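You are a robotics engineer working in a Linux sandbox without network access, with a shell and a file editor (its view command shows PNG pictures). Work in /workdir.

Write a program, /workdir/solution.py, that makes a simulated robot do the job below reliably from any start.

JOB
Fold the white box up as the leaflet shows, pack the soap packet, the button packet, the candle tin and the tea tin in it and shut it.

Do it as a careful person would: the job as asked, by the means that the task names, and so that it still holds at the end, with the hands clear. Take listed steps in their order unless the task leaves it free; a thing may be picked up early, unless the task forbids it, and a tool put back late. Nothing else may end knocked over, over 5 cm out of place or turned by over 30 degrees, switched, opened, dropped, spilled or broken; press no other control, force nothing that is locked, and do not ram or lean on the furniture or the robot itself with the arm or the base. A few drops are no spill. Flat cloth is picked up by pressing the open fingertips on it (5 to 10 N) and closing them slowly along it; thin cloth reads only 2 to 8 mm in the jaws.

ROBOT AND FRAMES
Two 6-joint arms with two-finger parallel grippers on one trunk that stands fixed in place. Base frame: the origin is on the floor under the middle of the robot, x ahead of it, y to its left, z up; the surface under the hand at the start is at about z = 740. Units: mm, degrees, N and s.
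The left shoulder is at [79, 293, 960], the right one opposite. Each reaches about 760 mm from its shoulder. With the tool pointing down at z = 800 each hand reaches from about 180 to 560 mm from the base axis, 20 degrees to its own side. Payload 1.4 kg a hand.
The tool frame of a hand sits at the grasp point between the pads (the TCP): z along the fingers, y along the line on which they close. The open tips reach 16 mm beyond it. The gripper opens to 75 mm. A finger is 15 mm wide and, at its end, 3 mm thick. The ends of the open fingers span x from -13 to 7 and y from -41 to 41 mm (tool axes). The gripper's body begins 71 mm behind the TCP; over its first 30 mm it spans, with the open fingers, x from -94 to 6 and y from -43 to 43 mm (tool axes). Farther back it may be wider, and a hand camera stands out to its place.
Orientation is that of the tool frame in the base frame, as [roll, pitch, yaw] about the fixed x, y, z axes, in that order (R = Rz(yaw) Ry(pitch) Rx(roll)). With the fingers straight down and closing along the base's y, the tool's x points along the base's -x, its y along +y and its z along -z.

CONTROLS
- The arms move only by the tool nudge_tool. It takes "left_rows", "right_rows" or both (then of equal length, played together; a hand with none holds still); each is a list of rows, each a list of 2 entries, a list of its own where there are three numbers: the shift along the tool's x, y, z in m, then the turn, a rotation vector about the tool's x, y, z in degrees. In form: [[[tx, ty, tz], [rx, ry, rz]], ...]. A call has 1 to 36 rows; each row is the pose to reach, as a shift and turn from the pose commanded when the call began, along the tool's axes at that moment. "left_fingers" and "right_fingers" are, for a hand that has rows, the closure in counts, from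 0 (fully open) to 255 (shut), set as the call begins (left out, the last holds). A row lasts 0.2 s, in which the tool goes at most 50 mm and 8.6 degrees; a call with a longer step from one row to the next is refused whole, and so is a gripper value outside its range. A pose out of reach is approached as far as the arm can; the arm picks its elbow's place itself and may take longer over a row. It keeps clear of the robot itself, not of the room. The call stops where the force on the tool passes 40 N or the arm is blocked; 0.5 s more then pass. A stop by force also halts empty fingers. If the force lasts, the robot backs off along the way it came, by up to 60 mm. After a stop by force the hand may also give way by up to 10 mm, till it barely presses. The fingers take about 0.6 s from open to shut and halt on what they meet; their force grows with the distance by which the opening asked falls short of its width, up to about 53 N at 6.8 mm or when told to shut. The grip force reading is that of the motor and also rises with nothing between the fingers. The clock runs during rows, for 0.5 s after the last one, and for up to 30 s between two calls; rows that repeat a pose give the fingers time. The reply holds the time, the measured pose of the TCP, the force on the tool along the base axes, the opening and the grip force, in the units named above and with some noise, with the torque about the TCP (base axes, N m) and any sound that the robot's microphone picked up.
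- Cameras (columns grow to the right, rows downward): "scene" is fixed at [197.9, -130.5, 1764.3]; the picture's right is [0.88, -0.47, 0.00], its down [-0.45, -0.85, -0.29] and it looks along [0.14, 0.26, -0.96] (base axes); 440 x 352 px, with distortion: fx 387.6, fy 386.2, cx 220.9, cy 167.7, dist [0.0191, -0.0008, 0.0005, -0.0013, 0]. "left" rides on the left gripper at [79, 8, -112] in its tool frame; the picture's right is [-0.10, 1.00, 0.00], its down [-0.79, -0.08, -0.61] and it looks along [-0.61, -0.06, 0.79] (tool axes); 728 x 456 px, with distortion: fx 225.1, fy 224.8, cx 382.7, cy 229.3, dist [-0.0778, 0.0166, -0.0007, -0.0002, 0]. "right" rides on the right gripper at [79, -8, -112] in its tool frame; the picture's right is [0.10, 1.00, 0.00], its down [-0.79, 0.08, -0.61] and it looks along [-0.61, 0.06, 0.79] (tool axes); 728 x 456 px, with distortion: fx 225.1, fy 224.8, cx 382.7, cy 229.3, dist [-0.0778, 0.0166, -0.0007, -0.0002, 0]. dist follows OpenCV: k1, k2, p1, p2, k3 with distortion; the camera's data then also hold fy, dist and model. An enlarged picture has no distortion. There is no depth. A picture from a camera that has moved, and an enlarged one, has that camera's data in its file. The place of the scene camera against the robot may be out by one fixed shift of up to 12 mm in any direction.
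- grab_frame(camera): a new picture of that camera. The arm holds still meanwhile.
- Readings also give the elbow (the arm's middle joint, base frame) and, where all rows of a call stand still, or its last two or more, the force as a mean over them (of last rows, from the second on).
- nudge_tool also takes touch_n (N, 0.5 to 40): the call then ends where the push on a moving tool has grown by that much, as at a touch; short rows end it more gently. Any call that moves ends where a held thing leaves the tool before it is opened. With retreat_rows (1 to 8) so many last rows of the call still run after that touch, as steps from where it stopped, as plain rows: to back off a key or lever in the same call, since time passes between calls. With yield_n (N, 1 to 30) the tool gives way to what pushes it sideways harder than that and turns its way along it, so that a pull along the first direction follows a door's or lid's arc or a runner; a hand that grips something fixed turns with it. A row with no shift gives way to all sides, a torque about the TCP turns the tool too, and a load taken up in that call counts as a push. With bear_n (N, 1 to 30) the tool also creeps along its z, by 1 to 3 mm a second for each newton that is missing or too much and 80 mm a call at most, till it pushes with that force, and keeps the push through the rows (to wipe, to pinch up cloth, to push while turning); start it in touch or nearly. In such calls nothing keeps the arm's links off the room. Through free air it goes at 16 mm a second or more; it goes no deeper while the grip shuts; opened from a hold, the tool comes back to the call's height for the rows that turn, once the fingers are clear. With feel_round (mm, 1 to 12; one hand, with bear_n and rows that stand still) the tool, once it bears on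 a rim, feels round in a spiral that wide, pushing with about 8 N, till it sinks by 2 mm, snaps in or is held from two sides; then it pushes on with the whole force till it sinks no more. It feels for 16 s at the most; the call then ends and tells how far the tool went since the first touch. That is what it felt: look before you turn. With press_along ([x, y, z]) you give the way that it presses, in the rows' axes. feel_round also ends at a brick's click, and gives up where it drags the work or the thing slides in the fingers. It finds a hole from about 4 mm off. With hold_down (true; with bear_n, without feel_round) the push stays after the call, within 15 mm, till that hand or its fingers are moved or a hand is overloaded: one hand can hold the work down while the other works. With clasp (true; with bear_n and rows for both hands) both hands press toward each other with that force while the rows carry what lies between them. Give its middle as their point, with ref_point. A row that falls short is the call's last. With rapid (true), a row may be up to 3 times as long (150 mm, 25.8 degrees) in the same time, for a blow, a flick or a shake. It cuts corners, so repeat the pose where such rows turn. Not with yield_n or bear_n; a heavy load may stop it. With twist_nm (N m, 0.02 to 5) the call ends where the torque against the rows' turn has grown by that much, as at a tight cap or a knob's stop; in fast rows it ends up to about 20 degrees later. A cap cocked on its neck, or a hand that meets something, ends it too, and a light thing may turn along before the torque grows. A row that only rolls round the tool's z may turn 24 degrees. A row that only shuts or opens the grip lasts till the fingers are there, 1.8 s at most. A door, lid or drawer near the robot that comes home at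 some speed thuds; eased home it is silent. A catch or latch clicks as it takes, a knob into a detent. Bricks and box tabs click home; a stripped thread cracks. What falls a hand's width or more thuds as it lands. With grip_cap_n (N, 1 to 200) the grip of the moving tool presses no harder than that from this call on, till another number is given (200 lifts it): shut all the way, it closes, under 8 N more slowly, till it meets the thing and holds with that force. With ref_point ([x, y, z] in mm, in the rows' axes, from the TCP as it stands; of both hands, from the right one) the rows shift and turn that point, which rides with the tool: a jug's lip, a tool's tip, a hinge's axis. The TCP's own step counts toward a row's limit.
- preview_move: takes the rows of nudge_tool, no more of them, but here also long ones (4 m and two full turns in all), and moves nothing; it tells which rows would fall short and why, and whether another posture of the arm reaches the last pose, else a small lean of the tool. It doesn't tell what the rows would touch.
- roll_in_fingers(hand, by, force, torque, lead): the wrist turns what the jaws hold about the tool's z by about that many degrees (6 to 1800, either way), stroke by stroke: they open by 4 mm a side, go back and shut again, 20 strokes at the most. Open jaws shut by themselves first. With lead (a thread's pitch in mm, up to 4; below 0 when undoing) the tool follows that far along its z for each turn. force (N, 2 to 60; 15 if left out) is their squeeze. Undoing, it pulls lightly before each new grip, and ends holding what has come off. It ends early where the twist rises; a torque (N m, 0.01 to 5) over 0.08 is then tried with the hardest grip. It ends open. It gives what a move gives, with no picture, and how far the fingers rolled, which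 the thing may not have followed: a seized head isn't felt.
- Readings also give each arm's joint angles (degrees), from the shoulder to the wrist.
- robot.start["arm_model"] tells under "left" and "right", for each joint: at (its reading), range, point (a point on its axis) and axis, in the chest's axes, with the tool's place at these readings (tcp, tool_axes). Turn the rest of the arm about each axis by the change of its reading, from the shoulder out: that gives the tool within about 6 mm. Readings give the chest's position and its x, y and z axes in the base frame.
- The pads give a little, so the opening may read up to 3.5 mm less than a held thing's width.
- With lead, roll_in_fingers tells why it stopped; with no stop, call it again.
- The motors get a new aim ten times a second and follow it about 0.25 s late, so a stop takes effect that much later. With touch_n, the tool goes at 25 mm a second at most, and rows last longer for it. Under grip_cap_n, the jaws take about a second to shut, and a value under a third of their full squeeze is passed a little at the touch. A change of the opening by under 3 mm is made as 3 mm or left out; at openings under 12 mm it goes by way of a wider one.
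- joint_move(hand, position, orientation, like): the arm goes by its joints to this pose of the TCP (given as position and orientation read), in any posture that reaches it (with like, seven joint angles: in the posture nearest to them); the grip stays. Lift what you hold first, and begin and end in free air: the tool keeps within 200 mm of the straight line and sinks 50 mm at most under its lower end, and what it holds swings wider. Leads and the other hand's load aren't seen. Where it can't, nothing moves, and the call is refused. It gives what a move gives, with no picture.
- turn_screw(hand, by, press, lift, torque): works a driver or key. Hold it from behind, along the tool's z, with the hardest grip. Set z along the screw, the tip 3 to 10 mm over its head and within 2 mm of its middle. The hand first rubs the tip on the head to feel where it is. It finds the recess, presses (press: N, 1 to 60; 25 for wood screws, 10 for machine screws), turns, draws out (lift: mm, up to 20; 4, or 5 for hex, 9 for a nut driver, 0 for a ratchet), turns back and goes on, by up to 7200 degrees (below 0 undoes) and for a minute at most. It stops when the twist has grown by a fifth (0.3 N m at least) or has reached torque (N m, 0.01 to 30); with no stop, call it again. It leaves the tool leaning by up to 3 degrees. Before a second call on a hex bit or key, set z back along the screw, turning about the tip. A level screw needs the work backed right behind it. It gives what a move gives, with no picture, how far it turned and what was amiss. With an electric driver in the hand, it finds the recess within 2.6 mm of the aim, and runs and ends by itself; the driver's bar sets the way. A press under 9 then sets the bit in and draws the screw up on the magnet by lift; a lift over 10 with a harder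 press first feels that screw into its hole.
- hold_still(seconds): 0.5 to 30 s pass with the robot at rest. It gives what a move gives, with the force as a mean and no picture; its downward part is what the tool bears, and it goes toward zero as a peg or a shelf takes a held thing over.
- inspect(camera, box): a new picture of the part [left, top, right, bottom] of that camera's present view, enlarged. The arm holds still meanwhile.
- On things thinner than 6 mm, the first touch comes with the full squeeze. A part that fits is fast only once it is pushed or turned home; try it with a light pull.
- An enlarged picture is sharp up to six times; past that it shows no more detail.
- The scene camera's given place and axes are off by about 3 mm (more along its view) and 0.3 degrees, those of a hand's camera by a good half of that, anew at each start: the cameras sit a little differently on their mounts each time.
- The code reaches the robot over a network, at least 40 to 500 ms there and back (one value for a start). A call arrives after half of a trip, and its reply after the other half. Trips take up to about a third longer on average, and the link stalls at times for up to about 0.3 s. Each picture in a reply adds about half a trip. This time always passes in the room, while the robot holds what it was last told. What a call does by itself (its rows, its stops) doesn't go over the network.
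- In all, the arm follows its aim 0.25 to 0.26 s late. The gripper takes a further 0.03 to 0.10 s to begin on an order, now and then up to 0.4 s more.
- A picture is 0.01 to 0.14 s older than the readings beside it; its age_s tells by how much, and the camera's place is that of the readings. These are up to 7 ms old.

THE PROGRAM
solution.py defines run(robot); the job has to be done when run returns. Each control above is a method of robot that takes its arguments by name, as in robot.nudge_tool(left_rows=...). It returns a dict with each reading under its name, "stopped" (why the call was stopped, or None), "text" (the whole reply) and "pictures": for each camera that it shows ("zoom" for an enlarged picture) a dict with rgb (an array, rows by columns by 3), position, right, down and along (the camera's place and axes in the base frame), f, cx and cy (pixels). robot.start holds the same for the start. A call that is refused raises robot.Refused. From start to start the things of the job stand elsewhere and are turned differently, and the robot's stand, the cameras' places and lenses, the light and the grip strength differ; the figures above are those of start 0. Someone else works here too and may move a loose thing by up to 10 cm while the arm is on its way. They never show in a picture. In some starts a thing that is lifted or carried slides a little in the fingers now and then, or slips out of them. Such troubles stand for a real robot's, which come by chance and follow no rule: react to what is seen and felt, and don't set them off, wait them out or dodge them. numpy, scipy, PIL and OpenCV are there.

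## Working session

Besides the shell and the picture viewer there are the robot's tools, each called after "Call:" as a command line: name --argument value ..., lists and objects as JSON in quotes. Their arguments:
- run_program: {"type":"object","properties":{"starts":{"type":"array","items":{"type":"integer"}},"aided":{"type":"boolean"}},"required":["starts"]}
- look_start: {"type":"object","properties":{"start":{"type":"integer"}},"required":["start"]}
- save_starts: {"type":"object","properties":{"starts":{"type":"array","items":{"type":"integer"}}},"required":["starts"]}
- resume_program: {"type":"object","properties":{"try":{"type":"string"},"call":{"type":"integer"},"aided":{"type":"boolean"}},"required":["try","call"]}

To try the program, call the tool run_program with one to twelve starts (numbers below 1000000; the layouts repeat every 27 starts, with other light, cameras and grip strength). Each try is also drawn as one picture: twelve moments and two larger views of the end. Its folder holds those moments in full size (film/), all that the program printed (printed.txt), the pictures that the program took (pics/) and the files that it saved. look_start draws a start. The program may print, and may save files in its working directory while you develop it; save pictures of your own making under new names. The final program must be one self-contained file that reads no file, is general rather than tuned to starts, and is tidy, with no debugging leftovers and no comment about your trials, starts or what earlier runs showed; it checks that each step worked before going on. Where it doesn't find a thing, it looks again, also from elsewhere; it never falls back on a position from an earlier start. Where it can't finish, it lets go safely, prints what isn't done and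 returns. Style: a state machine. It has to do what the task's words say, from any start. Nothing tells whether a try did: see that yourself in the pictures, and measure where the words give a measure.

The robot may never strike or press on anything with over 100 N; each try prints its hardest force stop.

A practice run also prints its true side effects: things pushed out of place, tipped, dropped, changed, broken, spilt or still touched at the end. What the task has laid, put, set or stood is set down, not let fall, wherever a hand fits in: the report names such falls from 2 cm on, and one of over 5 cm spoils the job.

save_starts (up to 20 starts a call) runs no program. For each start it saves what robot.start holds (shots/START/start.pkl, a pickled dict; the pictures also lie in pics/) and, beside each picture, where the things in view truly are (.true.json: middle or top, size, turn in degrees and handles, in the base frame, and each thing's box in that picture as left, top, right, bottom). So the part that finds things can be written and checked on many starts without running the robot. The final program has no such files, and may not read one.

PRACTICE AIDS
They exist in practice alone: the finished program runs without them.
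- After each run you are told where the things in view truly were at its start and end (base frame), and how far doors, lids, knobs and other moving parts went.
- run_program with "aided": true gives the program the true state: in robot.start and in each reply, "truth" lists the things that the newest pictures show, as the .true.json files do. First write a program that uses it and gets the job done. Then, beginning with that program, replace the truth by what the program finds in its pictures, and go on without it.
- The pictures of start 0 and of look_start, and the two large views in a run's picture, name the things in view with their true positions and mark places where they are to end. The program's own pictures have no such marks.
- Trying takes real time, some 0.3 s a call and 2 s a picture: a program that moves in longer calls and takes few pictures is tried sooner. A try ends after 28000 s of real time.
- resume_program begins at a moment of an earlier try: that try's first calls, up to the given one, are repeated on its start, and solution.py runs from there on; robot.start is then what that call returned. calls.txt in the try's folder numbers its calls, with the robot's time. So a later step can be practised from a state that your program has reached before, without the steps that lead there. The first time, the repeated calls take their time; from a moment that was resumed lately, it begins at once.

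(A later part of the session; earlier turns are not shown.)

```bash
cd /workdir; cat src/fold.py
```

```text
# ---------------------------------------------------------------- handling the box

ROOT_PUSH = np.array([-2.2, 0, -4.5])       # on the lid's root: holds the back wall upright and does not slide the tray


def tool(p, lean=(0, 0), yaw=0.0, tip=TIP):
    """Hand pose with a point of the tool at p; lean moves the wrist toward +x and +y by so many degrees."""
    R = turn([-lean[1], lean[0], 0]) @ turn([0, 0, yaw]) @ DOWN
    return pose(np.asarray(p, float) - R @ np.asarray(tip, float), R)


def raised(T, height):
    return pose(height * Z) @ T


class Crease:
    """A crease in the box frame, with its panel's direction and the way that it goes at any angle."""

    def __init__(self, box, name):
        parent, point, axis, _ = PANELS[name]
        frame = inverse(box.place) @ box.frames()[parent]
        self.point, self.axis = apply(frame, [*point, CARD / 2]), frame[:3, :3] @ axis
        self.up = frame[:3, 2]
        self.out = np.cross(self.up, self.axis)
        self.depth = ((OUTLINES[name] - point) @ np.cross(Z, axis)[:2]).max()

    def along(self, angle):
        return turn(self.axis * angle) @ self.out

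    def onward(self, angle):
        return turn(self.axis * angle) @ self.up

    def at(self, angle, radius, behind=2.0):
        """A point so far behind the panel's outer face."""
        return self.point + radius * self.along(angle) - (CARD / 2 + behind) * self.onward(angle)

    def polar(self, point, behind=2.0):
        """Angle and radius at which a point lies behind the panel."""
        x, y = (point - self.point) @ self.out, (point - self.point) @ self.up
        radius = np.hypot(x, y)
        return (np.degrees(np.arctan2(y, x) + np.arcsin(min(1.0, (CARD / 2 + behind) / radius))) + 90) % 360 - 90, radius


class Finger:
    """A point of a hand to touch the box with, and the hand's axes in the box frame."""

    def __init__(self, hand, axes, tip=TIP):
        self.hand, self.axes, self.tip = hand, axes, np.asarray(tip, float)

    def at(self, point):
        return pose(np.asarray(point, float) - self.axes @ self.tip, self.axes)


class Hands:
    """Ways to handle the box. Points, poses and forces are in the box frame."""

    def __init__(self, rig, tracker):
        self.rig, self.tracker, self.arms = rig, tracker, rig.arms

    @property
    def box(self):
        return self.tracker.box

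    def upright(self, hand, outward, forward=0.0, yaw=0.0, tip=TIP):
        """A hand that leans to the side of its own arm, and away from the robot, by so many degrees."""
        return Finger(hand, self.box.place[:3, :3].T @ tool(np.zeros(3), (forward, SIDE[hand] * outward), yaw)[:3, :3], tip)

    def facing(self, hand, crease, lean, gap, which=1):
        """A hand that closes across a crease and leans outward: the end of its outer (1) or inner (-1) finger."""
        flip = np.sign((self.box.place[:3, :3] @ crease.out)[1])
        axes = turn(-crease.axis * lean) @ np.array([np.cross(flip * crease.out, -Z), flip * crease.out, -Z]).T
        return Finger(hand, axes, [1.5, which * flip * (gap / 2 + 1.5), 14.5])

    def where(self, finger):
        return apply(inverse(self.box.place) @ self.arms[finger.hand].place, finger.tip)

    def force(self, finger):
        return self.box.place[:3, :3].T @ self.arms[finger.hand].push(finger.tip)

    def go(self, paths, pushes=None, **options):
        place = self.box.place
        self.rig.move({hand: [place @ T for T in path] for hand, path in paths.items()},
                      pushes={hand: (np.array(forces, float) @ place[:3, :3].T, tip)
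                              for hand, (forces, tip) in (pushes or {}).items()}, **options)

    def lead(self, finger, points, gap=None, **options):
        """Move a finger through free air."""
        self.go({finger.hand: [finger.at(p) for p in points]}, gaps=None if gap is None else {finger.hand: gap}, **options)

    def push(self, finger, points, forces, speed=40.0, dwell=1, **options):
        """Move a finger through points while it pushes, with one force or with one for each point."""
        self.lead(finger, points, pushes={finger.hand: (forces, finger.tip)}, speed=speed, dwell=dwell, **options)

    def hover(self, finger, point, gap, high=55.0, low=10.0, **options):
        """Come down to just above a point; gives the place to aim at, which makes up for the arm's trailing."""
        self.lead(finger, [point + high * Z, point + low * Z], gap, dwell=1, **options)
        return point + np.clip(point - self.where(finger), -6, 6) * [1, 1, 0]

    def hold(self, finger, point, force, gap=0):
        """Press the fingertips on a point, and leave them pressing."""
        point = np.array(point, float)
        aim = self.hover(finger, point, gap, high=max(68 - point[2], 45), grip_cap_n=200)
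        self.push(finger, [aim - 2.5 * Z], -1.0 * Z, speed=30)
        self.push(finger, [point], -force * Z)

    def lift_off(self, hand, height=70.0):
        aim = self.arms[hand].aim
        self.rig.move({hand: [aim, raised(aim, height)]})

    def withdraw(self, hand):
        """If a hand is low, let go of what it may hold, and draw it back along its fingers and up."""
        arm = self.arms[hand]
        if apply(arm.place, TIP)[2] < TABLE + 110:
            if arm.gap > 0.8:
                self.rig.grip(hand, 75)
            back = arm.aim @ pose(-30 * Z)
            self.rig.move({hand: [back, raised(back, 35)]}, speed=60)

    def wall_grip(self, side, u, yaw):
        """The pose in which a hand grips a standing side wall from above."""
        lean = np.cos(np.radians(self.box.angles[side + ' side']))
        return tool((u, SIDE[side] * (96.5 + 30 * lean), 27), (0, 0), yaw)

    def grab(self, hand, grip):
        self.go({hand: [raised(grip, 58), raised(grip, 41)]}, gaps={hand: 40}, grip_cap_n=200)
        self.go({hand: [grip]}, speed=80, dwell=1)
        if not 1.0 < self.rig.grip(hand, 0, 30) < 11.0:
            raise Failure('the side wall is not between the fingers')

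    def let_go(self, hand):
        self.rig.grip(hand, 36)
        self.lift_off(hand, 48)

    def drag(self, places):
        """Slide the flat blank through some places, with two fingertips pressed on it."""
        across, fingers, spots, paths, pushes = 120 * places[len(places) // 2][1, :3], {}, {}, {}, {}
        for hand, arm in self.arms.items():
            spots[hand] = 20 * X + SIDE[hand] * across
            track = np.array([apply(place, spots[hand]) for place in places])
            lean = first(lean for lean in product(range(0, -40, -6), [0])
                         if arm.reaches([tool(p, lean) for p in (track[0] + 70 * Z, track[-1] + 70 * Z)]))
            fingers[hand], paths[hand] = self.upright(hand, 0, lean[0]), [tool(p, lean) for p in track]
            pushes[hand] = np.array([2.4 * unit(way) - 6.0 * Z for way in np.gradient(track, axis=0) + 1e-6]), TIP
        self.go({hand: [finger.at(spots[hand] + w * Z) for w in (62, 10)] for hand, finger in fingers.items()},
                gaps=dict.fromkeys(HANDS, 0), grip_cap_n=200)
        for force in (1.0, 6.0):
            self.rig.move({hand: paths[hand][0] for hand in HANDS}, speed=30, dwell=1, pushes=dict.fromkeys(HANDS, (-force * Z, TIP)))
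        self.tracker.box = Box(places[-1], self.box.angles)
        self.rig.move(paths, speed=50, dwell=1, pushes=pushes)
        lags = {hand: (paths[hand][-1] - arm.place)[:3, 3] * [1, 1, 0] for hand, arm in self.arms.items()}
        self.rig.move({hand: pose(lags[hand]) @ paths[hand][-1] for hand in HANDS}, speed=50, dwell=1,
                      pushes={hand: (forces[-1], TIP) for hand, (forces, _) in pushes.items()})
        ends = {hand: paths[hand][-1] for hand in HANDS}
        self.rig.move(ends, pushes=dict.fromkeys(HANDS, (-6.0 * Z, TIP)))
        self.rig.move({hand: [T, raised(T, 62)] for hand, T in ends.items()})

    def wall_to_grip(self, places):
        """The hand and its grip on a side wall that take the tray through the most of these places, and how many."""
        for count in range(len(places), 1, -1):
            for hand, side, u, yaw in product(('right', 'left'), ('right', 'left'), (20, -15), (0, 180)):
                grip = self.wall_grip(side, u + (15 if yaw else -15), yaw)
                way = [place @ grip for place in places[:count]]
                if self.arms[hand].reaches([raised(way[0], 58), *way, raised(way[-1], 48)]):
                    return hand, grip, count
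        raise Failure('no hand reaches a side wall')

    def shift(self, hand, grip, places):
        """Take the tray by a side wall and slide it through some places."""
        self.grab(hand, grip)
        self.tracker.box = Box(places[-1], self.box.angles)
        self.rig.move({hand: [place @ grip for place in places]}, speed=70, spin=30, dwell=1)
        self.let_go(hand)

    def pry(self, hand, name, goal, press, squeeze, slide=0.0):
        """Start a crease that lies flat: one finger stands behind it, the other squeezes the panel's edge and tilts it up."""
        crease, wide = Crease(self.box, name), 74.0
        level = self.facing(hand, crease, 0, wide, -1)
        inner = np.sign(level.tip[1])

        def standing(gap, tilt):
            return Finger(hand, turn(crease.axis * tilt) @ level.axes, [1.5, inner * (gap / 2 + 1), 16])

        def bear(poses, force, gap, **options):
            self.go({hand: poses}, pushes={hand: (force, standing(gap, 0).tip)}, **({'dwell': 1} | options))

        down, inward, flat = -press * Z, -6.0 * crease.out, -3.0
        foot = crease.point + slide * crease.axis + (crease.depth + 3.5 - wide) * crease.out + CARD / 2 * Z
        aim = self.hover(standing(wide, flat), foot, wide, grip_cap_n=squeeze)
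        bear([standing(wide, flat).at(aim - 3 * Z)], -1.0 * Z, 0, speed=30)
        ready = [standing(wide - 4, flat).at(foot)]
        bear(ready, down, 0.8 * wide, speed=30)
        bear(ready, down + inward, 0.8 * wide, speed=30)
        bear(ready, down + inward, 0.8 * wide, gaps={hand: wide - 22}, grip_cap_n=squeeze, dwell=3)
        gap, tilt = self.arms[hand].gap, flat
        foot[:2] = self.where(standing(gap, 0))[:2]
        if gap > wide - 12:
            angles = np.radians(np.linspace(0, goal, 5)[1:])
            across, height = gap + 1 - crease.depth * (1 - np.cos(angles)), crease.depth * np.sin(angles) - CARD
            tilts = np.degrees(np.arctan2(height, across))
            arc = [standing(span - 1, tilt).at(foot) for span, tilt in zip(np.hypot(across, height), tilts)]
            bear(arc, down + inward, 1.2 * gap, spin=14, dwell=2)
            bear(arc[-1:], down, 1.2 * gap, dwell=0)
            tilt = tilts[-1]
        bear([standing(wide, tilt).at(foot)], down, wide, gaps={hand: 75})
        self.go({hand: [standing(wide, tilt).at(foot), standing(wide, 0).at(foot + 55 * Z)]})

    def swing(self, finger, crease, goal, radius, force=2.0):
        """Push a panel round its crease with the force that it is felt to need; gives the angle that it came to."""
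        pad = np.degrees(np.arctan2(-finger.axes[2, 2], -finger.axes[:, 2] @ crease.out))

        def felt():
            """Where the fingertip is, and the panel's angle, whose edge may rest higher up on the pad."""
            angle, reach = crease.polar(self.where(finger))
            ahead = np.degrees(np.arcsin(np.clip(reach * np.sin(np.radians(pad - angle)) / crease.depth, -1, 1)))
            return angle, reach, max(angle, pad - ahead) if angle < pad else angle

        (angle, reach, panel), stalls = felt(), 0
        while angle < goal - 3 and stalls < 6:
            ends = np.linspace(angle, min(goal, angle + 14), 3)[1:]
            pull = np.clip(0.2 * (radius - reach), -2, 2) - 1.5 * (panel < 30)
            self.push(finger, [crease.at(a, radius) for a in ends],
                      [force * crease.onward(a) + pull * crease.along(a) for a in ends + panel - angle], speed=50)
            before, (angle, reach, panel) = angle, felt()
            force = np.clip(self.force(finger) @ crease.onward(panel), 0, 8)
            stalls += (angle < before + 1.5) * (2 if force > 7 else 1)
        return angle

    def fold(self, hand, name, goal, radius, wait, slide=0.0):
        """Slide a finger under a panel whose crease was started, and fold it over. The box has to be held."""
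        crease = Crease(self.box, name)
        crease.point += slide * crease.axis
        finger = self.facing(hand, crease, 40, 34)
        start = crease.point + (crease.depth + 10) * crease.out
        self.lead(finger, [start + 60 * Z, start + 10 * Z], 34, grip_cap_n=200)
        self.push(finger, [start], -1.0 * Z, speed=30)
        self.push(finger, [start + 1.5 * Z - 16 * crease.out], -2.0 * crease.out - 0.7 * Z, speed=20)
        angle = self.swing(finger, crease, goal, radius)
        if wait and angle > goal - 20:
            self.rig.wait(wait)
        free = max(0.6 * angle - 27, 5)
        away = crease.at(free, radius, 12) + (16 * crease.out if angle < 45 else 0)
        self.lead(finger, [crease.at(a, radius) for a in np.linspace(angle, free, 6)] + [away, away + 55 * Z], speed=80)

    def round_ear(self, finger, name, thickness, radius, goal):
        """Push an ear round with a finger that reaches so far to each side of its tip; gives the way back out."""
        crease, begin = Crease(self.box, name), min(self.box.angles[name], 80)
        up, arm = np.sign(crease.axis[2]) * crease.axis, self.arms[finger.hand]
        section = np.array([[x, y, z] for x, z in ((5.5, 0), (5.5, -15), (-20, -15)) for y in thickness]) @ finger.axes.T
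        nearest = NEAREST + (arm.place - arm.reading)[0, 3]

        def behind(angle, clear=0.0):
            normal, along = crease.onward(angle), crease.along(angle)
            corner = section[np.argmax(section @ (normal - 0.01 * along))]
            reach = max(radius, 35 / np.sin(np.radians(max(angle, 90)))) - 0.5 * corner @ along
            point = crease.point + 1.5 * up + reach * along - (CARD / 2 + corner @ normal + clear) * normal
            return point + max(nearest - self.box.point(*point)[0], 0) * self.box.place[0, :3]

        self.rig.move({}, gaps={finger.hand: 2 * abs(finger.tip[1])}, grip_cap_n=200, dwell=3)
        self.lead(finger, [behind(begin, 16) + 50 * up])
        self.lead(finger, [behind(begin, 16)], speed=80, dwell=1)
        angles = np.linspace(begin, goal, 10)
        self.push(finger, [behind(a) for a in angles], [2.0 * crease.onward(a) for a in angles], speed=50)
        way = [behind(a) for a in np.linspace(goal, 68, 5)]
        return way + [behind(68, 8), behind(68, 8) + 50 * up]

    def fold_front_ear(self, hand, name, goal):
        """Fold a front ear in with the shut fingers, their sloping edge turned away from its crease. The box has to be held."""
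        s = SIDE[hand]
        finger = Finger(hand, turn([-24 * s, 13, 0]) @ np.array([s * Y, s * X, -Z]).T)
        self.lead(finger, self.round_ear(finger, name, (-6, 6), 35, goal), speed=80)

    def fold_back_ear(self, hand, name, goal, wait):
        """Push a back ear round with one finger, then pinch it toward its side wall. The box has to be held."""
        crease, s, wide = Crease(self.box, name), SIDE[hand], 56.0
        up, gap = np.sign(crease.axis[2]) * crease.axis, CARD + 41.5 * np.sin(np.radians(goal)) - 0.8
        finger = Finger(hand, np.array([-X, np.cross(up, X), -up]).T, [1.5, -s * wide / 2, 16])
        self.round_ear(finger, name, (0, -6 * s), 42, 128)
        pinch, wall = Finger(hand, finger.axes), crease.point + 1.5 * up - 36 * crease.out
        self.lead(pinch, [wall + (gap - CARD) / 2 * crease.up], gap, dwell=3)
        self.rig.wait(wait)
        # Wide open, the fingers leave the ear room to swing back between them.
        self.lead(pinch, [wall + 21 * crease.up], 75, speed=30, dwell=2)
        self.lead(pinch, [wall + 21 * crease.up + 50 * up], speed=80)

    def slip_under(self, finger, crease, gap, radii, lifter, grip, height):
        """Tilt the box by a side wall, slide a finger under a panel that lies flat, and set the box down again."""
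        outside, edge, under = (crease.point + radius * crease.out for radius in (radii[0], crease.depth + 12, radii[1]))
        self.lead(finger, [outside + 90 * Z], gap, grip_cap_n=200)
        self.grab(lifter, grip)
        self.go({lifter: [raised(grip, height)]}, dwell=1)
        self.lead(finger, [outside + 10 * Z])
        self.lead(finger, [edge + 2 * Z, under + 2.5 * Z], speed=40, dwell=1)
        self.go({lifter: [raised(grip, 3)]}, speed=50, dwell=1)
        self.let_go(lifter)

    def inner_wall(self, front, rim, inner, radius, behind=1.5):
        return Crease(self.box.folded({'front': front, 'rim': rim}), 'inner').at(inner, radius, behind)

    def raise_front(self):
        """Stand the front wall up and bend the inner wall over its top, so that both creases take a set."""
        crease = Crease(self.box, 'front')
        crease.depth = 99.5
        finger = self.facing('right', crease, 48, 30)
        if self.box.angles['front'] < 12:
            self.slip_under(finger, crease, 30, (118, 86), 'left', self.wall_grip('left', 20, -180), 21)
            self.hold(self.upright('left', 28), (22, 25, 2), 16)
        else:
            below = crease.at(max(self.box.angles['front'] - 20, 5), 88)
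            self.lead(finger, [below + [-45, 0, 70]], 30)
            self.hold(self.upright('left', 28), (22, 25, 2), 16)
            self.lead(finger, [below + [-35, 0, 0], below], speed=80)
        if self.swing(finger, crease, 96, 90) < 80:
            raise Failure('the front wall did not come up')
        rim = Crease(self.box.folded({'front': 92}), 'rim')
        for steps in (((16, 45, 3.2, -1.6), (33, 45, 3.4, -3.2)), ((52, 44, 2.4, -4.8), (70, 42, 1.0, -5.5), (86, 40, 0.0, -6.0))):
            self.push(finger, [rim.at(a, r, 1.5) for a, r, _, _ in steps], [(u, 0, w) for _, _, u, w in steps])
        self.rig.wait(1.5)
        back = [self.inner_wall(90, 58, 8, 34), self.inner_wall(70, 48, 5, 34), self.inner_wall(42, 38, 3, 34, 8)]
        self.lead(finger, back + [back[-1] + [-14, 0, 35]], speed=80)
        self.lift_off('left')

    def stand_wall(self, crease, gap):
        """Hold the floor down and push the front wall upright, by its inner wall unless that is bent too far; gives the hand's lean."""
        now = self.box.angles
        if now['rim'] + now['inner'] < 58:
            lean, opening, forces = 22, gap, [(1.3, 0, -0.8), (1.8, 0, -2)]
            finger = self.facing('right', crease, lean, gap, -1)
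            way = [self.inner_wall(min(now['front'], 70) - 8, now['rim'] - 3, now['inner'] - 3, 37, 12)]
            way += [self.inner_wall(front, max(rim, now['rim']), max(8, now['inner']), 37) for front, rim in ((70, 40), (88, 46))]
        else:
            lean, opening, forces = 50, 75, [2.0 * crease.onward(70), 4.0 * X]
            finger = self.facing('right', crease, lean, opening)
            way = [crease.at(angle, radius) for angle, radius in ((max(now['front'] - 20, 20), 32), (70, 34), (89, 36))]
        self.lead(finger, [way[0] + [-25, 0, 45]], opening, grip_cap_n=200)
        self.hold(self.upright('left', 32), (25, 25, 2), 16)
        self.lead(finger, way[:1], speed=80)
        self.push(finger, way[1:], forces)
        if opening != gap:
            self.push(self.facing('right', crease, lean, gap), way[-1:], forces[-1], gap=gap)
        return lean

    def roll_inner_wall(self):
        """Ride the inner wall down with one finger, while the other comes down outside, and shut them on the double wall."""
        crease, gap, hinge, radius = Crease(self.box, 'front'), 44.0, np.array([-69, 0, 48]), 36.0
        steep, down = self.stand_wall(crease, gap), 4.0
        finger = self.facing('right', crease, steep, gap, -1)

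        def polar():
            u, _, w = self.where(finger) - hinge
            return np.degrees(np.arctan2(u, w)), np.hypot(u, w)

        angle, reach = polar()
        for _ in range(18):
            goal = angle + 16
            if down > 12:
                # The ears are caught under the inner wall. They slip back when it is eased and the front wall leans out.
                hinge[0], down = -77, 2.0
                angle, reach = polar()
                goal = angle - 16
            finger = self.facing('right', crease, min(steep, np.interp(goal, (41, 71, 131), (52, 31, 6))), gap, -1)
            inward = np.interp(goal, (56, 90), (1.5, 0)) + np.clip(0.3 * (radius - reach), -2.5, 0)
            self.push(finger, [hinge + turn(goal * Y) @ (radius * Z)], (inward, 0, -down))
            angle, reach = polar()
            down = max(2.0 * (angle < goal - 8) - self.force(finger)[2], 3)
            if angle > 126:
                self.latch(crease, finger)
                break
        both = Finger('right', finger.axes)
        here = self.where(both) * [1, 0, 1]
        self.lead(both, [here + Z])
        self.lead(both, [here + 10 * Z], 75, grip_cap_n=200, dwell=3)
        self.lead(both, [(-80, 0, 100)], speed=100)
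        self.lift_off('left')

    def latch(self, crease, inner):
        """Squeeze the double wall shut. Tilting the hand lifts the tabs over the floor; sliding it down rubs them into the slots."""
        def both(lean):
            return Finger('right', self.facing('right', crease, lean, 0).axes)

        wall = [(-64, 0, 13)]
        self.push(Finger('right', both(0).axes, inner.tip), [(-41, 0, 13)], (-2, 0, -4))
        for opening, lean, force in ((None, 6, 19), (15, 9, 21), (15, 6, 24)):
            self.lead(both(-2), wall, opening, speed=25, dwell=2)
            self.lead(both(-2), wall, 0, grip_cap_n=35, dwell=5)
            self.rig.jaws('right')
            self.push(both(lean), wall, 2 * Z, spin=15, dwell=3)
            self.push(both(-4), wall, 2 * Z, spin=15, dwell=3)
            if self.arms['right'].gap < 13:
                self.push(both(0), wall, -force * Z, grip_cap_n=force / 2, dwell=5)
            if 'click' in self.rig.heard:
                return

    def press_rim(self, v, force):
        """Press on the top of the front wall, which drives the inner wall's tabs into their slots."""
        self.hold(self.upright('right', -2, yaw=90), (-61, v, 49.5), force)
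        self.rig.wait(0.5)
        self.lift_off('right', 45)

    def raise_lid(self):
        """Stand the back wall up with the lid on it, so that its crease takes a set."""
        crease = Crease(self.box, 'back')
        crease.depth = 175.0
        finger = self.facing('left', crease, 50, 75)
        self.slip_under(finger, crease, 75, (193 + 40 * max(np.cos(np.radians(self.box.angles['flap'])), 0), 160), 'right', self.wall_grip('right', 35, 0), 25)
        self.hold(self.upright('right', 32), (0, 0, 2), 18)
        angle = self.swing(finger, crease, 98, 160, force=1.0)
        self.rig.wait(5)
        away = crease.point + 230 * crease.out + 90 * Z
        self.lead(finger, [crease.at(a, 160) for a in np.linspace(angle, min(angle, 28), 6)] + [away], speed=100)
        self.lift_off('right', 90)

    def bring_lid_over(self, pusher, radius):
        """Hold the tray by its front wall, and push the lid, so far from its crease, till it hangs over the tray."""
        now, holder = self.box.angles, self.upright('right', 50)
        self.lead(pusher, [(300, 0, 190)], 0, grip_cap_n=200)
        self.hold(holder, (-65, 0, 50), 12)
        start = min(now['back'], 80) - 10
        hinge = Crease(self.box.folded({'back': start}), 'lid')
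        self.lead(pusher, [hinge.at(now['lid'], radius + 22, 45), hinge.at(now['lid'], radius, 14)])
        hinges = [Crease(self.box.folded({'back': back}), 'lid') for back in np.linspace(start + 15, 90, 4)]
        lids = np.linspace(min(now['lid'], 50), 58, 5)[1:]
        if radius > 50:
            rising = [f * hinge.onward(now['lid']) for f, hinge in zip((0.3, 0.5, 0.8, 1.2), hinges)]
            bending = [1.8 * hinges[-1].onward(a) for a in lids]
        else:
            rising, bending = [(-1, 0, 0), (-2, 0, -0.5), (-2.6, 0, -1.5), (-2.8, 0, -3)], ROOT_PUSH
        self.push(pusher, [hinge.at(now['lid'], radius) for hinge in hinges], rising, speed=70)
        self.push(pusher, [hinges[-1].at(a, radius) for a in lids], bending, speed=60)
        self.lead(holder, [(-65, 0, 50), (-110, 0, 75), (-115, 0, 150)])

    def shut(self):
        """Bring the lid over, tuck its flap behind the front wall with the pad of one finger, and press it down with the other.

        The left hand keeps the back wall upright: from behind, or by the lid's root once the lid's crease has gone limp."""
        v, back, flap, limp = -40 * Y, self.upright('left', 55), self.box.angles['flap'], self.box.angles['lid'] > 28
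        hinge, stop = Crease(self.box.folded({'back': 90}), 'lid'), np.array([72.5, 0, 36]) + v
        self.bring_lid_over(back, 18 if limp else 103)

        def fingers(lean, gap):
            return (self.upright('right', lean, tip=[1.5, side * gap / 2, 15.5]) for side in (-1, 1))

        def on_flap(lid, flap, behind=0.0):
            return Crease(self.box.folded({'back': 90, 'lid': lid}), 'flap').at(flap, 28, behind) + v

        def tuck(point, force, tip, lid, **options):
            backing = (hinge.at(lid, 18), ROOT_PUSH) if limp else (stop, 0 * X)
            self.go({'right': [lower.at(point)], 'left': [back.at(backing[0])]}, speed=30, dwell=1, **options,
                    pushes={'right': (force, tip), 'left': (backing[1] - force[0] * X, TIP)})

        lower, upper = fingers(10, 66)
        self.lead(lower, [on_flap(56, flap, 25) - 10 * X, on_flap(56, flap, 12)], 66)
        self.lead(lower, [on_flap(61, flap + 8)], speed=30, dwell=1)
        if not limp:
            self.lead(back, [hinge.at(58, 103, 25), (110, 0, 100), stop + 16 * X])
            self.lead(back, [stop], speed=30, dwell=1)
        for lid, flap, more in ((63, 76, 0.5), (66, 88, 0.5), (67, 98, 0.5), (67, 106, 0.5), (69, 108, 0), (73, 106, 0)):
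            if self.force(lower)[2] < -7 and self.where(lower)[2] > 77:
                raise Failure("the lid's flap has slipped off the finger")
            force = np.clip(self.force(lower), -5, 5) * [1, 0, 1] + more * X
            tuck(on_flap(lid, flap), force, lower.tip, lid - 3)
        # The flap's end slides down the pad into the tray while the other finger comes down on the lid. Then the pad lets it go.
        for lean, gap, u, w, inward, more, lid in ((10, 66, -53, 53, 1.1, 1.2, 72), (5, 66, -54, 52, 1.1, 1.2, 78),
                                                   (2, 75, -65, 52, 0.2, 0, 86), (0, 75, -65, 49, 0, 2, 90)):
            lower, upper = fingers(lean, gap)
            down = np.clip(more - self.force(upper)[2], 3, 12)
            tuck(np.array([u, 0, w]) + v, np.array([inward * force[0], 0, -down]), upper.tip, lid, gaps={'right': gap})
        tuck(np.array([-65, 0, 56]) + v, 0 * X, TIP, 90)
        self.go({'right': [lower.at(np.array([-68, 0, 130]) + v)], 'left': [back.at(self.where(back) + [60, 0, 45])]}, speed=80)

    def press_lid(self):
        """Press the lid down with one finger till the other lands on the front wall, which leaves the lid flush."""
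        self.hold(self.upright('right', 0), (-51.5, 0, 50), 13, gap=26)
        self.rig.wait(3)
        self.lift_off('right', 70)
```

```bash
cd /workdir; cat src/job.py src/scene.py
```

```text
# ---------------------------------------------------------------- the job

def both(name, angle):
    return {f'{hand} {name}': angle for hand in HANDS}


WALLED = both('side', 90) | both('front ear', 90) | both('back ear', 90)
TRAY = WALLED | {'front': 90, 'rim': 90, 'inner': 90}
SHUT = TRAY | both('wing', 92) | {'back': 88, 'lid': 89, 'flap': 90}

# The searches that find the shape of the front wall and its inner wall, be they loose or latched; and that of the lid.
FRONT = [[{'front': front, 'rim': min(bend, 50), 'inner': max(bend - 50, 0)} for front in range(0, 67, 6) for bend in range(0, 127, 6)],
         span({'front': (0, 66)}), span({'inner': (-6, 78)}), [{}, TRAY], [both('front ear', angle) for angle in range(58, 91, 4)]]
LID = [span({'back': (24, 90), 'lid': (0, 66), 'flap': (60, 60)}, 6) + span({'back': (82, 88), 'lid': (72, 90), 'flap': (90, 90)}, 6),
       span({'lid': (0, 92)}), span({'back': (24, 92)}), span({'flap': (45, 96)})]

# For each place that the box is worked on: where the hands come low there (u from and to, v to both sides),
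# and how the box is folded when it leaves.
STATIONS = {'walls': ((-135, 135, 178), WALLED), 'front': ((-262, -170, 45), TRAY),
            'wings': ((140, 240, 180), TRAY | both('wing', 90)), 'lid': ((240, 325, 45), SHUT)}
SPOTS = {'soap packet': (27, -50), 'button packet': (-20, -50), 'candle tin': (17, 58), 'tea tin': (-12, 10)}
TRAY_ROOM = CUBE * [62, 92, 12] + [3, 0, 14]


def route(box, goal, back):
    """Places of the box on its way to a goal, turning about its middle and staying short of x = back."""
    middle, shape = pose(56 * X), apply(inverse(box.place), box.edges())
    d = difference(goal @ middle, box.place @ middle)
    steps = int(max(np.linalg.norm(d[:3]) / 25, abs(d[5]) / 7.5, 1)) + 1
    places = [blend(box.place @ middle, goal @ middle, (k + 1) / steps) @ inverse(middle) for k in range(steps)]
    return [box.place] + [pose(-max(apply(place, shape)[:, 0].max() - back, 0) * X) @ place for place in places]


class Job:
    """The state machine. Each state looks at what is there, does the next piece of its step, and names the next state."""

    STEPS = {'survey': 'find the flat box', 'sides': 'fold the sides up', 'ears': 'fold the ears in',
             'front': 'fold the front wall and roll the inner wall in', 'tabs': 'press the tabs home',
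             'wings': "fold the lid's wings", 'flap': "fold the lid's flap", 'lid': 'raise the lid',
             'pack': 'pack the things', 'shut': 'shut the box'}

    def __init__(self, robot):
        self.rig = Rig(robot)
        self.scene = Scene(self.rig)
        self.hands, self.porter = Hands(self.rig, self.scene.tracker), Porter(self.scene)
        self.state, self.tries, self.troubles = 'survey', Counter(), Counter()

    @property
    def box(self):
        return self.scene.box

    def run(self):
        while self.state != 'done':
            try:
                self.state = getattr(self, self.state)()
            except Failure as failure:
                print(f'Trouble while trying to {self.STEPS[self.state]}: {failure}')
                self.troubles[self.state] += 1
                self.back_off()
                if isinstance(failure, Exhausted) or self.troubles[self.state] > 8:
                    steps = list(self.STEPS)
                    print('Not done:', '; '.join(self.STEPS[step] for step in steps[steps.index(self.state):]))
                    return
        print('The box is folded, packed and shut.')

    def attempt(self, what, limit, *choices):
        """Count a try at something, note what it may do to the creases, and give the number of earlier tries."""
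        if self.tries[what] >= limit:
            raise Exhausted(f'could not {what} in {limit} tries')
        self.tries[what] += 1
        self.scene.choices = list(choices)
        return self.tries[what] - 1

    def back_off(self):
        """Stop pushing, set down what is carried, draw both hands out of the work, and make their commands known again."""
        for step in (lambda: self.rig.move({hand: arm.place for hand, arm in self.rig.arms.items()}), self.porter.give_back,
                     lambda: self.hands.withdraw('right'), lambda: self.hands.withdraw('left'), self.rig.settle):
            try:
                step()
            except Failure as failure:
                print('Trouble while backing off:', failure)

    # ---- where the box is worked on

    def station(self, name):
        front, back = self.scene.table.front, self.scene.table.back
        x, y, heading = {'walls': (np.clip(back - 298, 292, max(front + 90, 340)), 0, 0), 'front': (max(front + 75, 335), 0, 90),
                         'wings': (max(front + 5, 248), 0, 0), 'lid': (max(front + 70, 325), -60, 90)}[name]
        return pose([x, y, TABLE], turn(heading * Z))

    def work_area(self, name):
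        """The cells that the box and the hands will sweep, from the way to this station on."""
        box, cells, names = self.box, footprint(self.box), list(STATIONS)
        for name in names[names.index(name):]:
            (near, far, wide), folds = STATIONS[name]
            for place in route(box, self.station(name), self.scene.table.back - 6):
                footprint(Box(place, box.angles), cells)
            box = Box(self.station(name), folds)
            paint(cells, apply(box.place, [(u, v, 0) for u in (near, far) for v in (-wide, wide)]))
        return cells > 0

    def ready_at(self, name, u):
        """Look at the box. If a thing is in the way or the box is not at its station, see to that and give False."""
        self.scene.look(u)
        busy = self.work_area(name)
        room = distance_to(busy)
        for thing in self.scene.things:
            if thing.place is None:
                self.scene.locate(thing)
            if not thing.packed and min(room[cell_of(p)] for p in thing.corners()) < 10 and self.tries[f'move the {thing.name}'] < 4:
                self.attempt(f'move the {thing.name}', 4)
                self.porter.put_aside(thing, busy)
                return False
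        places = route(self.box, self.station(name), self.scene.table.back - 6)
        off = difference(places[-1], self.box.place)
        flat = min(self.box.angles[hand + ' side'] for hand in HANDS) < 60
        shift, spin = (18, 9) if flat else (26, 13) if name == 'walls' else (16, 6)
        if np.linalg.norm(off[:2]) < shift and abs(off[5]) < spin and not (name == 'walls' and self.box.place[0, 3] < 284):
            return True
        self.attempt(f'bring the box to where its {name} can be folded', 16)
        if flat:
            stages = np.ceil(abs(off[5]) / 46 + 0.01)
            self.hands.drag(places[:1 + int(np.ceil((len(places) - 1) / stages))])
        else:
            hand, grip, count = self.hands.wall_to_grip(places)
            self.scene.park(OTHER[hand])
            self.hands.shift(hand, grip, places[:count])
        return False

    def fold_panel(self, hand, name, holder, pry, fold):
        """Start a panel's crease if it lies flat, or else hold the box down and fold the panel over."""
        angle = self.box.angles[name]
        if angle < 3.5:
            self.attempt(f'start the crease of the {name}', 6, span({name: (0, 45)}, 1.5))
            self.hands.pry(hand, name, **pry)
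        else:
            again = self.attempt(f'fold the {name}', 5, span({name: (0, 110)}))
            self.hands.hold(*holder)
            self.hands.fold(hand, name, **fold | {'goal': fold['goal'] + 3 * again})
            self.hands.lift_off(OTHER[hand])

    # ---- the states

    def survey(self):
        self.scene.survey()
        return 'sides'

    def sides(self):
        if not self.ready_at('walls', 20):
            return 'sides'
        for hand, s in SIDE.items():
            if self.box.angles[hand + ' side'] < 72:
                self.fold_panel(hand, hand + ' side', (self.hands.upright(OTHER[hand], 20), (0, -s * 25, 2), 14),
                                dict(goal=24, press=22, squeeze=14), dict(goal=140, radius=39, wait=8))
                return 'sides'
        return 'ears'

    def ears(self):
        """The front ears are left short of square, so that they lie against the front wall when its inner wall comes over them."""
        if not self.ready_at('walls', 20):
            return 'ears'
        now = self.box.angles
        for (hand, s), (ear, enough) in product(SIDE.items(), (('back', 84), ('front', 62))):
            name = f'{hand} {ear} ear'
            if now[name] < enough:
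                standing = [span({other: (54, 105)}) for other in WALLED if other != name and now[other] > 54]
                again = self.attempt(f'fold the {name}', 5, *standing, span({name: (0, 114)}))
                if ear == 'back':
                    self.hands.hold(self.hands.upright(OTHER[hand], 25, 6), (-10, -s * 20, 2), 14)
                    self.hands.fold_back_ear(hand, name, 156 + 2 * min(again, 2), 3 + 2 * again)
                else:
                    self.hands.hold(self.hands.upright(OTHER[hand], 30), (26, -s * 2, 2), 14)
                    self.hands.fold_front_ear(hand, name, 134 + 3 * min(again, 2))
                self.hands.lift_off(OTHER[hand])
                return 'ears'
        return 'front'

    def front(self):
        if not self.ready_at('front', -40):
            return 'front'
        now = self.box.angles
        if now['front'] > 78:
            return 'tabs'
        self.rig.heard = ''
        if now['front'] < 25 or now['rim'] < 15:
            self.attempt('raise the front wall', 4, *FRONT)
            self.hands.raise_front()
        else:
            self.attempt('roll the inner wall in', 7, *FRONT)
            self.hands.roll_inner_wall()
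        return 'front'

    def tabs(self):
        self.scene.look(-40)
        if self.box.angles['front'] <= 78:
            return 'front'
        if self.tries['press the tabs home'] and self.rig.heard.count('click') >= 2:
            self.scene.tracker.fix({name: angle for name, angle in TRAY.items() if 'back' not in name})
            return 'wings'
        again = self.attempt('press the tabs home', 6, *FRONT)
        self.scene.park('left')
        self.hands.press_rim((0, -45, 45)[again % 3], 19 + again)
        return 'tabs'

    def wings(self):
        if not self.ready_at('wings', 130):
            return 'wings'
        for hand, s in SIDE.items():
            if self.box.angles[hand + ' wing'] < 87:
                self.fold_panel(hand, hand + ' wing', (self.hands.upright(OTHER[hand], 22, -12), (185, -s * 10, 2), 16),
                                dict(goal=29, press=22, squeeze=14, slide=4 * s), dict(goal=159, radius=32, wait=6, slide=4 * s))
                return 'wings'
        return 'flap'

    def flap(self):
        if not self.ready_at('lid', 150):
            return 'flap'
        if self.box.angles['flap'] > 44:
            return 'lid'
        self.fold_panel('left', 'flap', (self.hands.upright('right', 27), (185, 0, 2), 20),
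                        dict(goal=29, press=24, squeeze=15), dict(goal=106, radius=32, wait=0))
        return 'flap'

    def lid(self):
        self.scene.look(80)
        if self.box.angles['back'] > 22:
            return 'pack'
        self.attempt('raise the lid', 4, span({'back': (0, 66), 'lid': (0, 60)}, 6), span({'back': (0, 66)}), span({'lid': (0, 60)}))
        self.hands.raise_lid()
        return 'lid'

    def pack(self):
        if not self.ready_at('lid', 40):
            return 'pack'
        for thing in self.scene.things:
            room = apply(self.box.place, TRAY_ROOM)
            thing.packed = max(thing.shows_within(view, self.scene.tracker.tints[view.hand], room) for view in self.scene.views) > 30
            if not thing.packed:
                self.attempt(f'pack the {thing.name}', 7)
                self.pack_one(thing)
                return 'pack'
        return 'shut'

    def pack_one(self, thing):
        self.scene.locate(thing)
        hand, spot = 'left' if thing.place[1] > 0 else 'right', self.box.point(*SPOTS[thing.name], CARD)
        grip = next(self.porter.grips(thing, hand, True), None)
        if grip is None:
            self.porter.put_aside(thing, self.work_area('lid'))
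            return
        self.porter.pick(thing, hand, grip)
        self.porter.put(pose(spot, turn((turn_of(self.box.place)[2] - 90 + self.porter.yaws(thing, grip)[0]) * Z)))
        thing.packed = True

    def shut(self):
        self.scene.look()
        now = self.box.angles
        presses = self.tries['press the lid down']
        if presses and now['lid'] + now['back'] > 175 - 2 * presses:
            self.scene.park(*HANDS)
            return 'done'
        if now['lid'] > 68 and now['back'] > 72:
            self.attempt('press the lid down', 4, *LID)
            self.scene.park('left')
            self.hands.press_lid()
        else:
            self.attempt('shut the box', 5, *LID)
            self.hands.shut()
        return 'shut'


def run(robot):
    Job(robot).run()


# ---------------------------------------------------------------- looking and getting about

def sight(distance):
    """The point of the tool that lies so far along the part of its camera's view that the fingers leave free."""
    return np.array([79 - 0.25 * distance, 0, -112 + 0.968 * distance])


class Scene:
    """What is known of the box, the things and the table; the looks that keep it up to date; and ways through the air."""

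    # place over the table, lean and yaw of the left hand, in which it looks at the flat blank to learn its arm's errors
    SURVEY = [((390, 110, 150), (0, 10), 0), ((340, 130, 70), (-10, 35), -45), ((500, 90, 70), (-25, 25), 20),
              ((470, 120, 110), (0, 15), -60), ((340, 80, 60), (-25, 20), 10), ((410, 100, 60), (10, 20), -10)]
    LOOKS = [(305, 20, 0.66), (350, 10, 0.6), (325, 34, 0.5)]       # distance, outward lean, share of edges that must fit

    def __init__(self, rig):
        self.rig, self.arms, self.tracker = rig, rig.arms, Tracker(rig)
        self.things, self.table = things_to_pack(), None
        self.views = [self.tracker.view(hand, rig.robot.start['pictures'][hand]) for hand in HANDS]
        self.choices = []                           # what the creases may have done since the last look

    @property
    def box(self):
        return self.tracker.box

    def obstacles(self, without):
        """Points on everything that a hand must not run into."""
        points = [self.box.edges()] if self.box else [np.zeros((1, 3))]
        if self.table:
            points.append(MAP[::2, ::2][self.table.taken[::2, ::2]] + 45 * Z)
        for thing in self.things:
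            if thing is not without and thing.place is not None:
                points.append(MAP[paint(np.zeros(MAP.shape[:2], np.uint8), thing.corners()) > 0] + thing.size[2] * Z)
        return np.concatenate(points)

    def rise(self, T, gap, points, beside, below):
        """How far a hand has to rise from a pose to stay clear of the points, by so much beside and below it."""
        parts = gripper_parts(gap) + bracket_parts() + [np.array([[-32, -gap / 2, 0], [32, gap / 2, 16]])] * (below > 0)
        low, high = np.array([(part.min(0), part.max(0)) for part in parts]).transpose(1, 0, 2)
        low, high = low - [beside, beside, np.inf], high + [beside, beside, below]
        points = points[np.linalg.norm(points - T[:3, 3], axis=1) < 260]
        for height in range(0, 200, 8):
            local = apply(inverse(raised(T, height)), points)[:, None]
            if not ((local > low) & (local < high)).all(2).any():
                break
        return height

    def fly(self, goals, without=None, **options):
        """Move hands to their goals, over whatever lies on the way."""
        points, paths = self.obstacles(without), {}
        for hand, goal in goals.items():
            arm, d = self.arms[hand], difference(goal, self.arms[hand].aim)
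            steps = int(max(np.linalg.norm(d[:3]) / 28, np.linalg.norm(d[3:]) / 7)) + 1
            way = [blend(arm.aim, goal, k / steps) for k in range(steps + 1)]
            gap = max(arm.gap, options.get('gaps', {}).get(hand, 0))
            heights = np.pad([self.rise(T, gap, points, 14, 22) for T in way], 1)
            paths[hand] = [raised(T, heights[k:k + 3].max()) for k, T in enumerate(way)] + way[-1:]
        self.rig.move(paths, **options)

    def park(self, *hands):
        self.fly({hand: tool((320, SIDE[hand] * 290, TABLE + 160), (0, SIDE[hand] * 10)) for hand in hands})

    def watch(self, targets, distance, outward, yaw=0.0):
        """Let each of some hands take a picture of its target."""
        def viewpoints(hand):
            for lean, nearer in product(range(0, -50, -8), (0, 30)):
                yield tool(targets[hand], (lean, SIDE[hand] * outward), SIDE[hand] * yaw, sight(distance - nearer))

        self.fly({hand: first(T for T in viewpoints(hand) if self.arms[hand].reaches([T])) for hand in targets}, dwell=1)
        self.views = [self.tracker.view(hand, self.rig.picture(hand)) for hand in targets]
        return self.views

    def notice(self, views):
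        """Note where the views show the things that are still to be packed; gives those that they show."""
        shown = []
        for thing in self.things:
            sightings = [] if thing.packed else list(filter(None, (thing.seek(view, self.tracker.tints[view.hand]) for view in views)))
            if sightings:
                _, thing.place, thing.yaw = min(sightings, key=lambda sighting: sighting[0])
                shown.append(thing)
        return shown

    def survey(self):
        """Find the flat blank, learn the arms' errors from its edges, and map the table."""
        tracker, views, prior = self.tracker, list(self.views), self.tracker.save()
        tracker.tints = {view.hand: table_tint(view) for view in views}
        apparent = find_blank(views)
        tracker.box = apparent[0]
        if tracker.fit(views, (12, 7, 4, 3, 2), apparent) < 0.5:
            tracker.restore(prior)
            self.watch({hand: np.array([400, SIDE[hand] * 60, TABLE]) for hand in HANDS}, 340, 15)
            raise Failure('the flat box is not in sight')
        middle = self.box.point(56, 0)
        offset = np.array([np.clip(middle[0] - 423, -60, 10), np.clip(middle[1], -70, 70), TABLE])
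        for p, (forward, outward), yaw in self.SURVEY:
            self.fly({hand: tool(offset + np.multiply(p, [1, s, 1]), (forward, s * outward), s * yaw) for hand, s in SIDE.items()},
                     dwell=1)
            views += [tracker.view(hand, self.rig.picture(hand)) for hand in HANDS]
            tracker.fit(views[-2:], (16, 10, 6, 4, 3, 2))
        views += self.watch({hand: np.array([400, SIDE[hand] * 330, TABLE]) for hand in HANDS}, 340, -10, 30)
        tracker.spread = prior[1].copy()
        if tracker.fit(views, (3, 2, 2)) < 0.6:
            tracker.restore(prior)
            raise Failure('the pictures of the flat box do not agree')
        self.table = Table(views, self.tracker.tints, self.box, self.notice(views))

    def look(self, u=20.0):
        """Look at the box, about the point u of its middle line, and bring its model up to date."""
        known, higher = self.tracker.save(), max(self.box.edges()[:, 2].max() - TABLE - 100, 0)
        for distance, outward, enough in self.LOOKS:
            target = self.box.point(u, 0)
            views = self.watch({hand: target + SIDE[hand] * 50 * Y for hand in HANDS}, distance + higher, outward)
            for far in (False, True):
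                if self.tracker.follow(views, self.choices, far) > enough:
                    self.choices = []
                    self.notice(views)
                    return
                self.tracker.restore(known)
        raise Failure('the box is not as expected')

    def locate(self, thing):
        """Look at a thing from close by, and search the table for it if it is not where it was."""
        places = [np.array([x, y, TABLE]) for x, y in product((270, 420, 570), (-380, -200, 0, 200, 380))]
        if thing.place is not None:
            places = [thing.place] + sorted(places, key=lambda p: np.linalg.norm(p - thing.place))
        for place in places:
            hand = 'left' if place[1] > 0 else 'right'
            self.park(OTHER[hand])
            if thing in self.notice(self.watch({hand: place}, 260 if place is places[0] else 320, 0)):
                if np.linalg.norm(thing.place - place) < 60 or thing in self.notice(self.watch({hand: thing.place}, 260, 0)):
                    return
        raise Failure(f'the {thing.name} is not in sight')


# ---------------------------------------------------------------- carrying things

class Porter:
    """Picks the things up and sets them down."""

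    OPENING, HEIGHT = 70.0, 6.0         # of the fingers before they grip, and of their ends over the thing's foot

    def __init__(self, scene):
        self.scene, self.rig, self.arms = scene, scene.rig, scene.arms
        self.load = None                # the hand that holds a thing, the thing, and the hand's pose in the thing's frame

    def grips(self, thing, hand, upright):
        """Poses of a hand, in the thing's frame, in which it can take the thing where it lies; the best come first."""
        arm, points = self.arms[hand], self.scene.obstacles(thing)
        way = thing.place - arm.points[1]
        natural = np.degrees(np.arctan2(way[1], way[0])) / 2 - thing.yaw
        turns = range(0, 360, 20) if thing.is_round else (0, 180) if upright else (0, 180, 90, 270)
        for lean, yaw in sorted(product((0,) if upright else (0, -12, -24, -34, 12, 24), turns), key=lambda option: (
                2 * abs(option[0]) + abs(wrap(option[1] - natural)) / 3 + 100 * (not thing.is_round and option[1] % 180 > 0))):
            grip = pose(np.zeros(3), turn(yaw * Z)) @ tool(self.HEIGHT * Z, (lean, 0))
            T = thing.frame @ grip
            if arm.reaches([raised(T, 60), T]) and not self.scene.rise(T, self.OPENING, points, 3, 0):
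                yield grip

    def pick(self, thing, hand, grip):
        """Take a thing, once the camera has shown it between the fingers."""
        scene, arm, T = self.scene, self.arms[hand], thing.frame @ grip
        width = abs(grip[:2, 1]) @ thing.size[:2] if not thing.is_round else thing.size[0]
        scene.fly({hand: raised(T, 34)}, thing, gaps={hand: 75 if width > 50 else self.OPENING}, grip_cap_n=200, dwell=1)
        for height in (34, 0):
            place, yaw = thing.place, thing.yaw
            if thing not in scene.notice([scene.tracker.view(hand, self.rig.picture(hand))]):
                raise Failure(f'the {thing.name} is no longer under the hand')
            turned = 0.0 if thing.is_round else wrap(2 * (thing.yaw - yaw)) / 2
            thing.yaw = yaw + turned
            if np.linalg.norm(thing.place - place) > (14 if height else 7) or abs(turned) > 15:
                raise Failure(f'the {thing.name} has moved')
            T = thing.frame @ grip
            trailing = np.clip(arm.aim - arm.place, -6, 6)[:3, 3] * [1, 1, 0]
            self.rig.move({hand: [pose(trailing) @ raised(T, w) for w in (height, 0)]}, speed=50, dwell=1)
        grip = inverse(thing.frame) @ arm.place
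        if abs(self.rig.grip(hand, 0, 12) - width + 1.5) > 4.5:
            raise Failure(f'the {thing.name} is not well between the fingers')
        self.load = hand, thing, pose(-(apply(grip, TIP) @ grip[:3, 1]) * grip[:3, 1]) @ grip

    def put(self, frame):
        """Carry the load to a place, and set it down."""
        hand, thing, grip = self.load
        arm, T = self.arms[hand], frame @ grip
        gap, start = arm.gap, raised(arm.aim, 32)
        self.rig.move({hand: start}, speed=80)
        self.scene.fly({hand: raised(T, 32)}, thing, speed=120, dwell=1)
        trailing = np.clip(arm.aim - arm.place, -6, 6)[:3, 3] * [1, 1, 0]
        if abs(arm.gap - gap) > 4:
            raise Failure(f'the {thing.name} has slipped')
        self.rig.move({hand: [pose(trailing) @ raised(T, w) for w in (28, 8)]}, speed=60)
        self.rig.move({hand: pose(trailing) @ T}, speed=25, dwell=2, pushes={hand: (-2.0 * Z, TIP)})
        if (arm.place - T)[2, 3] > 7:
            raise Failure(f'the {thing.name} does not come down')
        self.load, thing.place, thing.yaw = None, frame[:3, 3], turn_of(frame)[2]
        self.rig.move({hand: pose(trailing) @ T})
        self.rig.grip(hand, gap + 8)
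        self.rig.move({hand: raised(arm.aim, 60)}, speed=80)

    def give_back(self):
        """Set a load down where it was taken, unless it has left the fingers."""
        if self.load:
            hand, thing, _ = self.load
            try:
                if self.arms[hand].gap > 30:
                    self.put(thing.frame)
            finally:
                self.load = None

    def free_places(self, thing, busy):
        """Places for a thing, the best first: out of the way of the work and of all else, in easy reach, and near."""
        table, cells = self.scene.table, busy | self.scene.table.taken | ~self.scene.table.seen
        for other in self.scene.things:
            if other is not thing and other.place is not None:
                cells = cells | (np.linalg.norm(MAP - other.place, axis=-1) < 42)
        easy = (np.hypot(MAP[..., 0] - 60, np.abs(MAP[..., 1]) - 300) < 445) & (np.abs(MAP[..., 1]) < 470)
        easy &= (MAP[..., 0] > max(table.front + 50, 265)) & (MAP[..., 1] * thing.place[1] >= 0)
        merit = np.minimum(distance_to(cells), 58) - 0.04 * np.linalg.norm(MAP - thing.place, axis=-1)
        return MAP[easy][np.argsort(-merit[easy])[:40:4]]

    def put_aside(self, thing, busy):
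        """Move a thing to a free place."""
        self.scene.locate(thing)
        hand = 'left' if thing.place[1] > 0 else 'right'
        options = ((grip, pose(place, turn(yaw * Z))) for grip in self.grips(thing, hand, False)
                   for place in self.free_places(thing, busy) for yaw in self.yaws(thing, grip))
        grip, frame = first((grip, frame) for grip, frame in options
                            if self.arms[hand].reaches([raised(frame @ grip, 60), frame @ grip]))
        self.pick(thing, hand, grip)
        self.put(frame)

    @staticmethod
    def yaws(thing, grip):
        """Yaws of a thing that leave its long side along x, or a round one in the hand that closes along y."""
        held = np.degrees(np.arctan2(-grip[0, 1], grip[1, 1]))
        return [-held] if thing.is_round else sorted((0, 180), key=lambda yaw: abs(wrap(yaw + held)))
```

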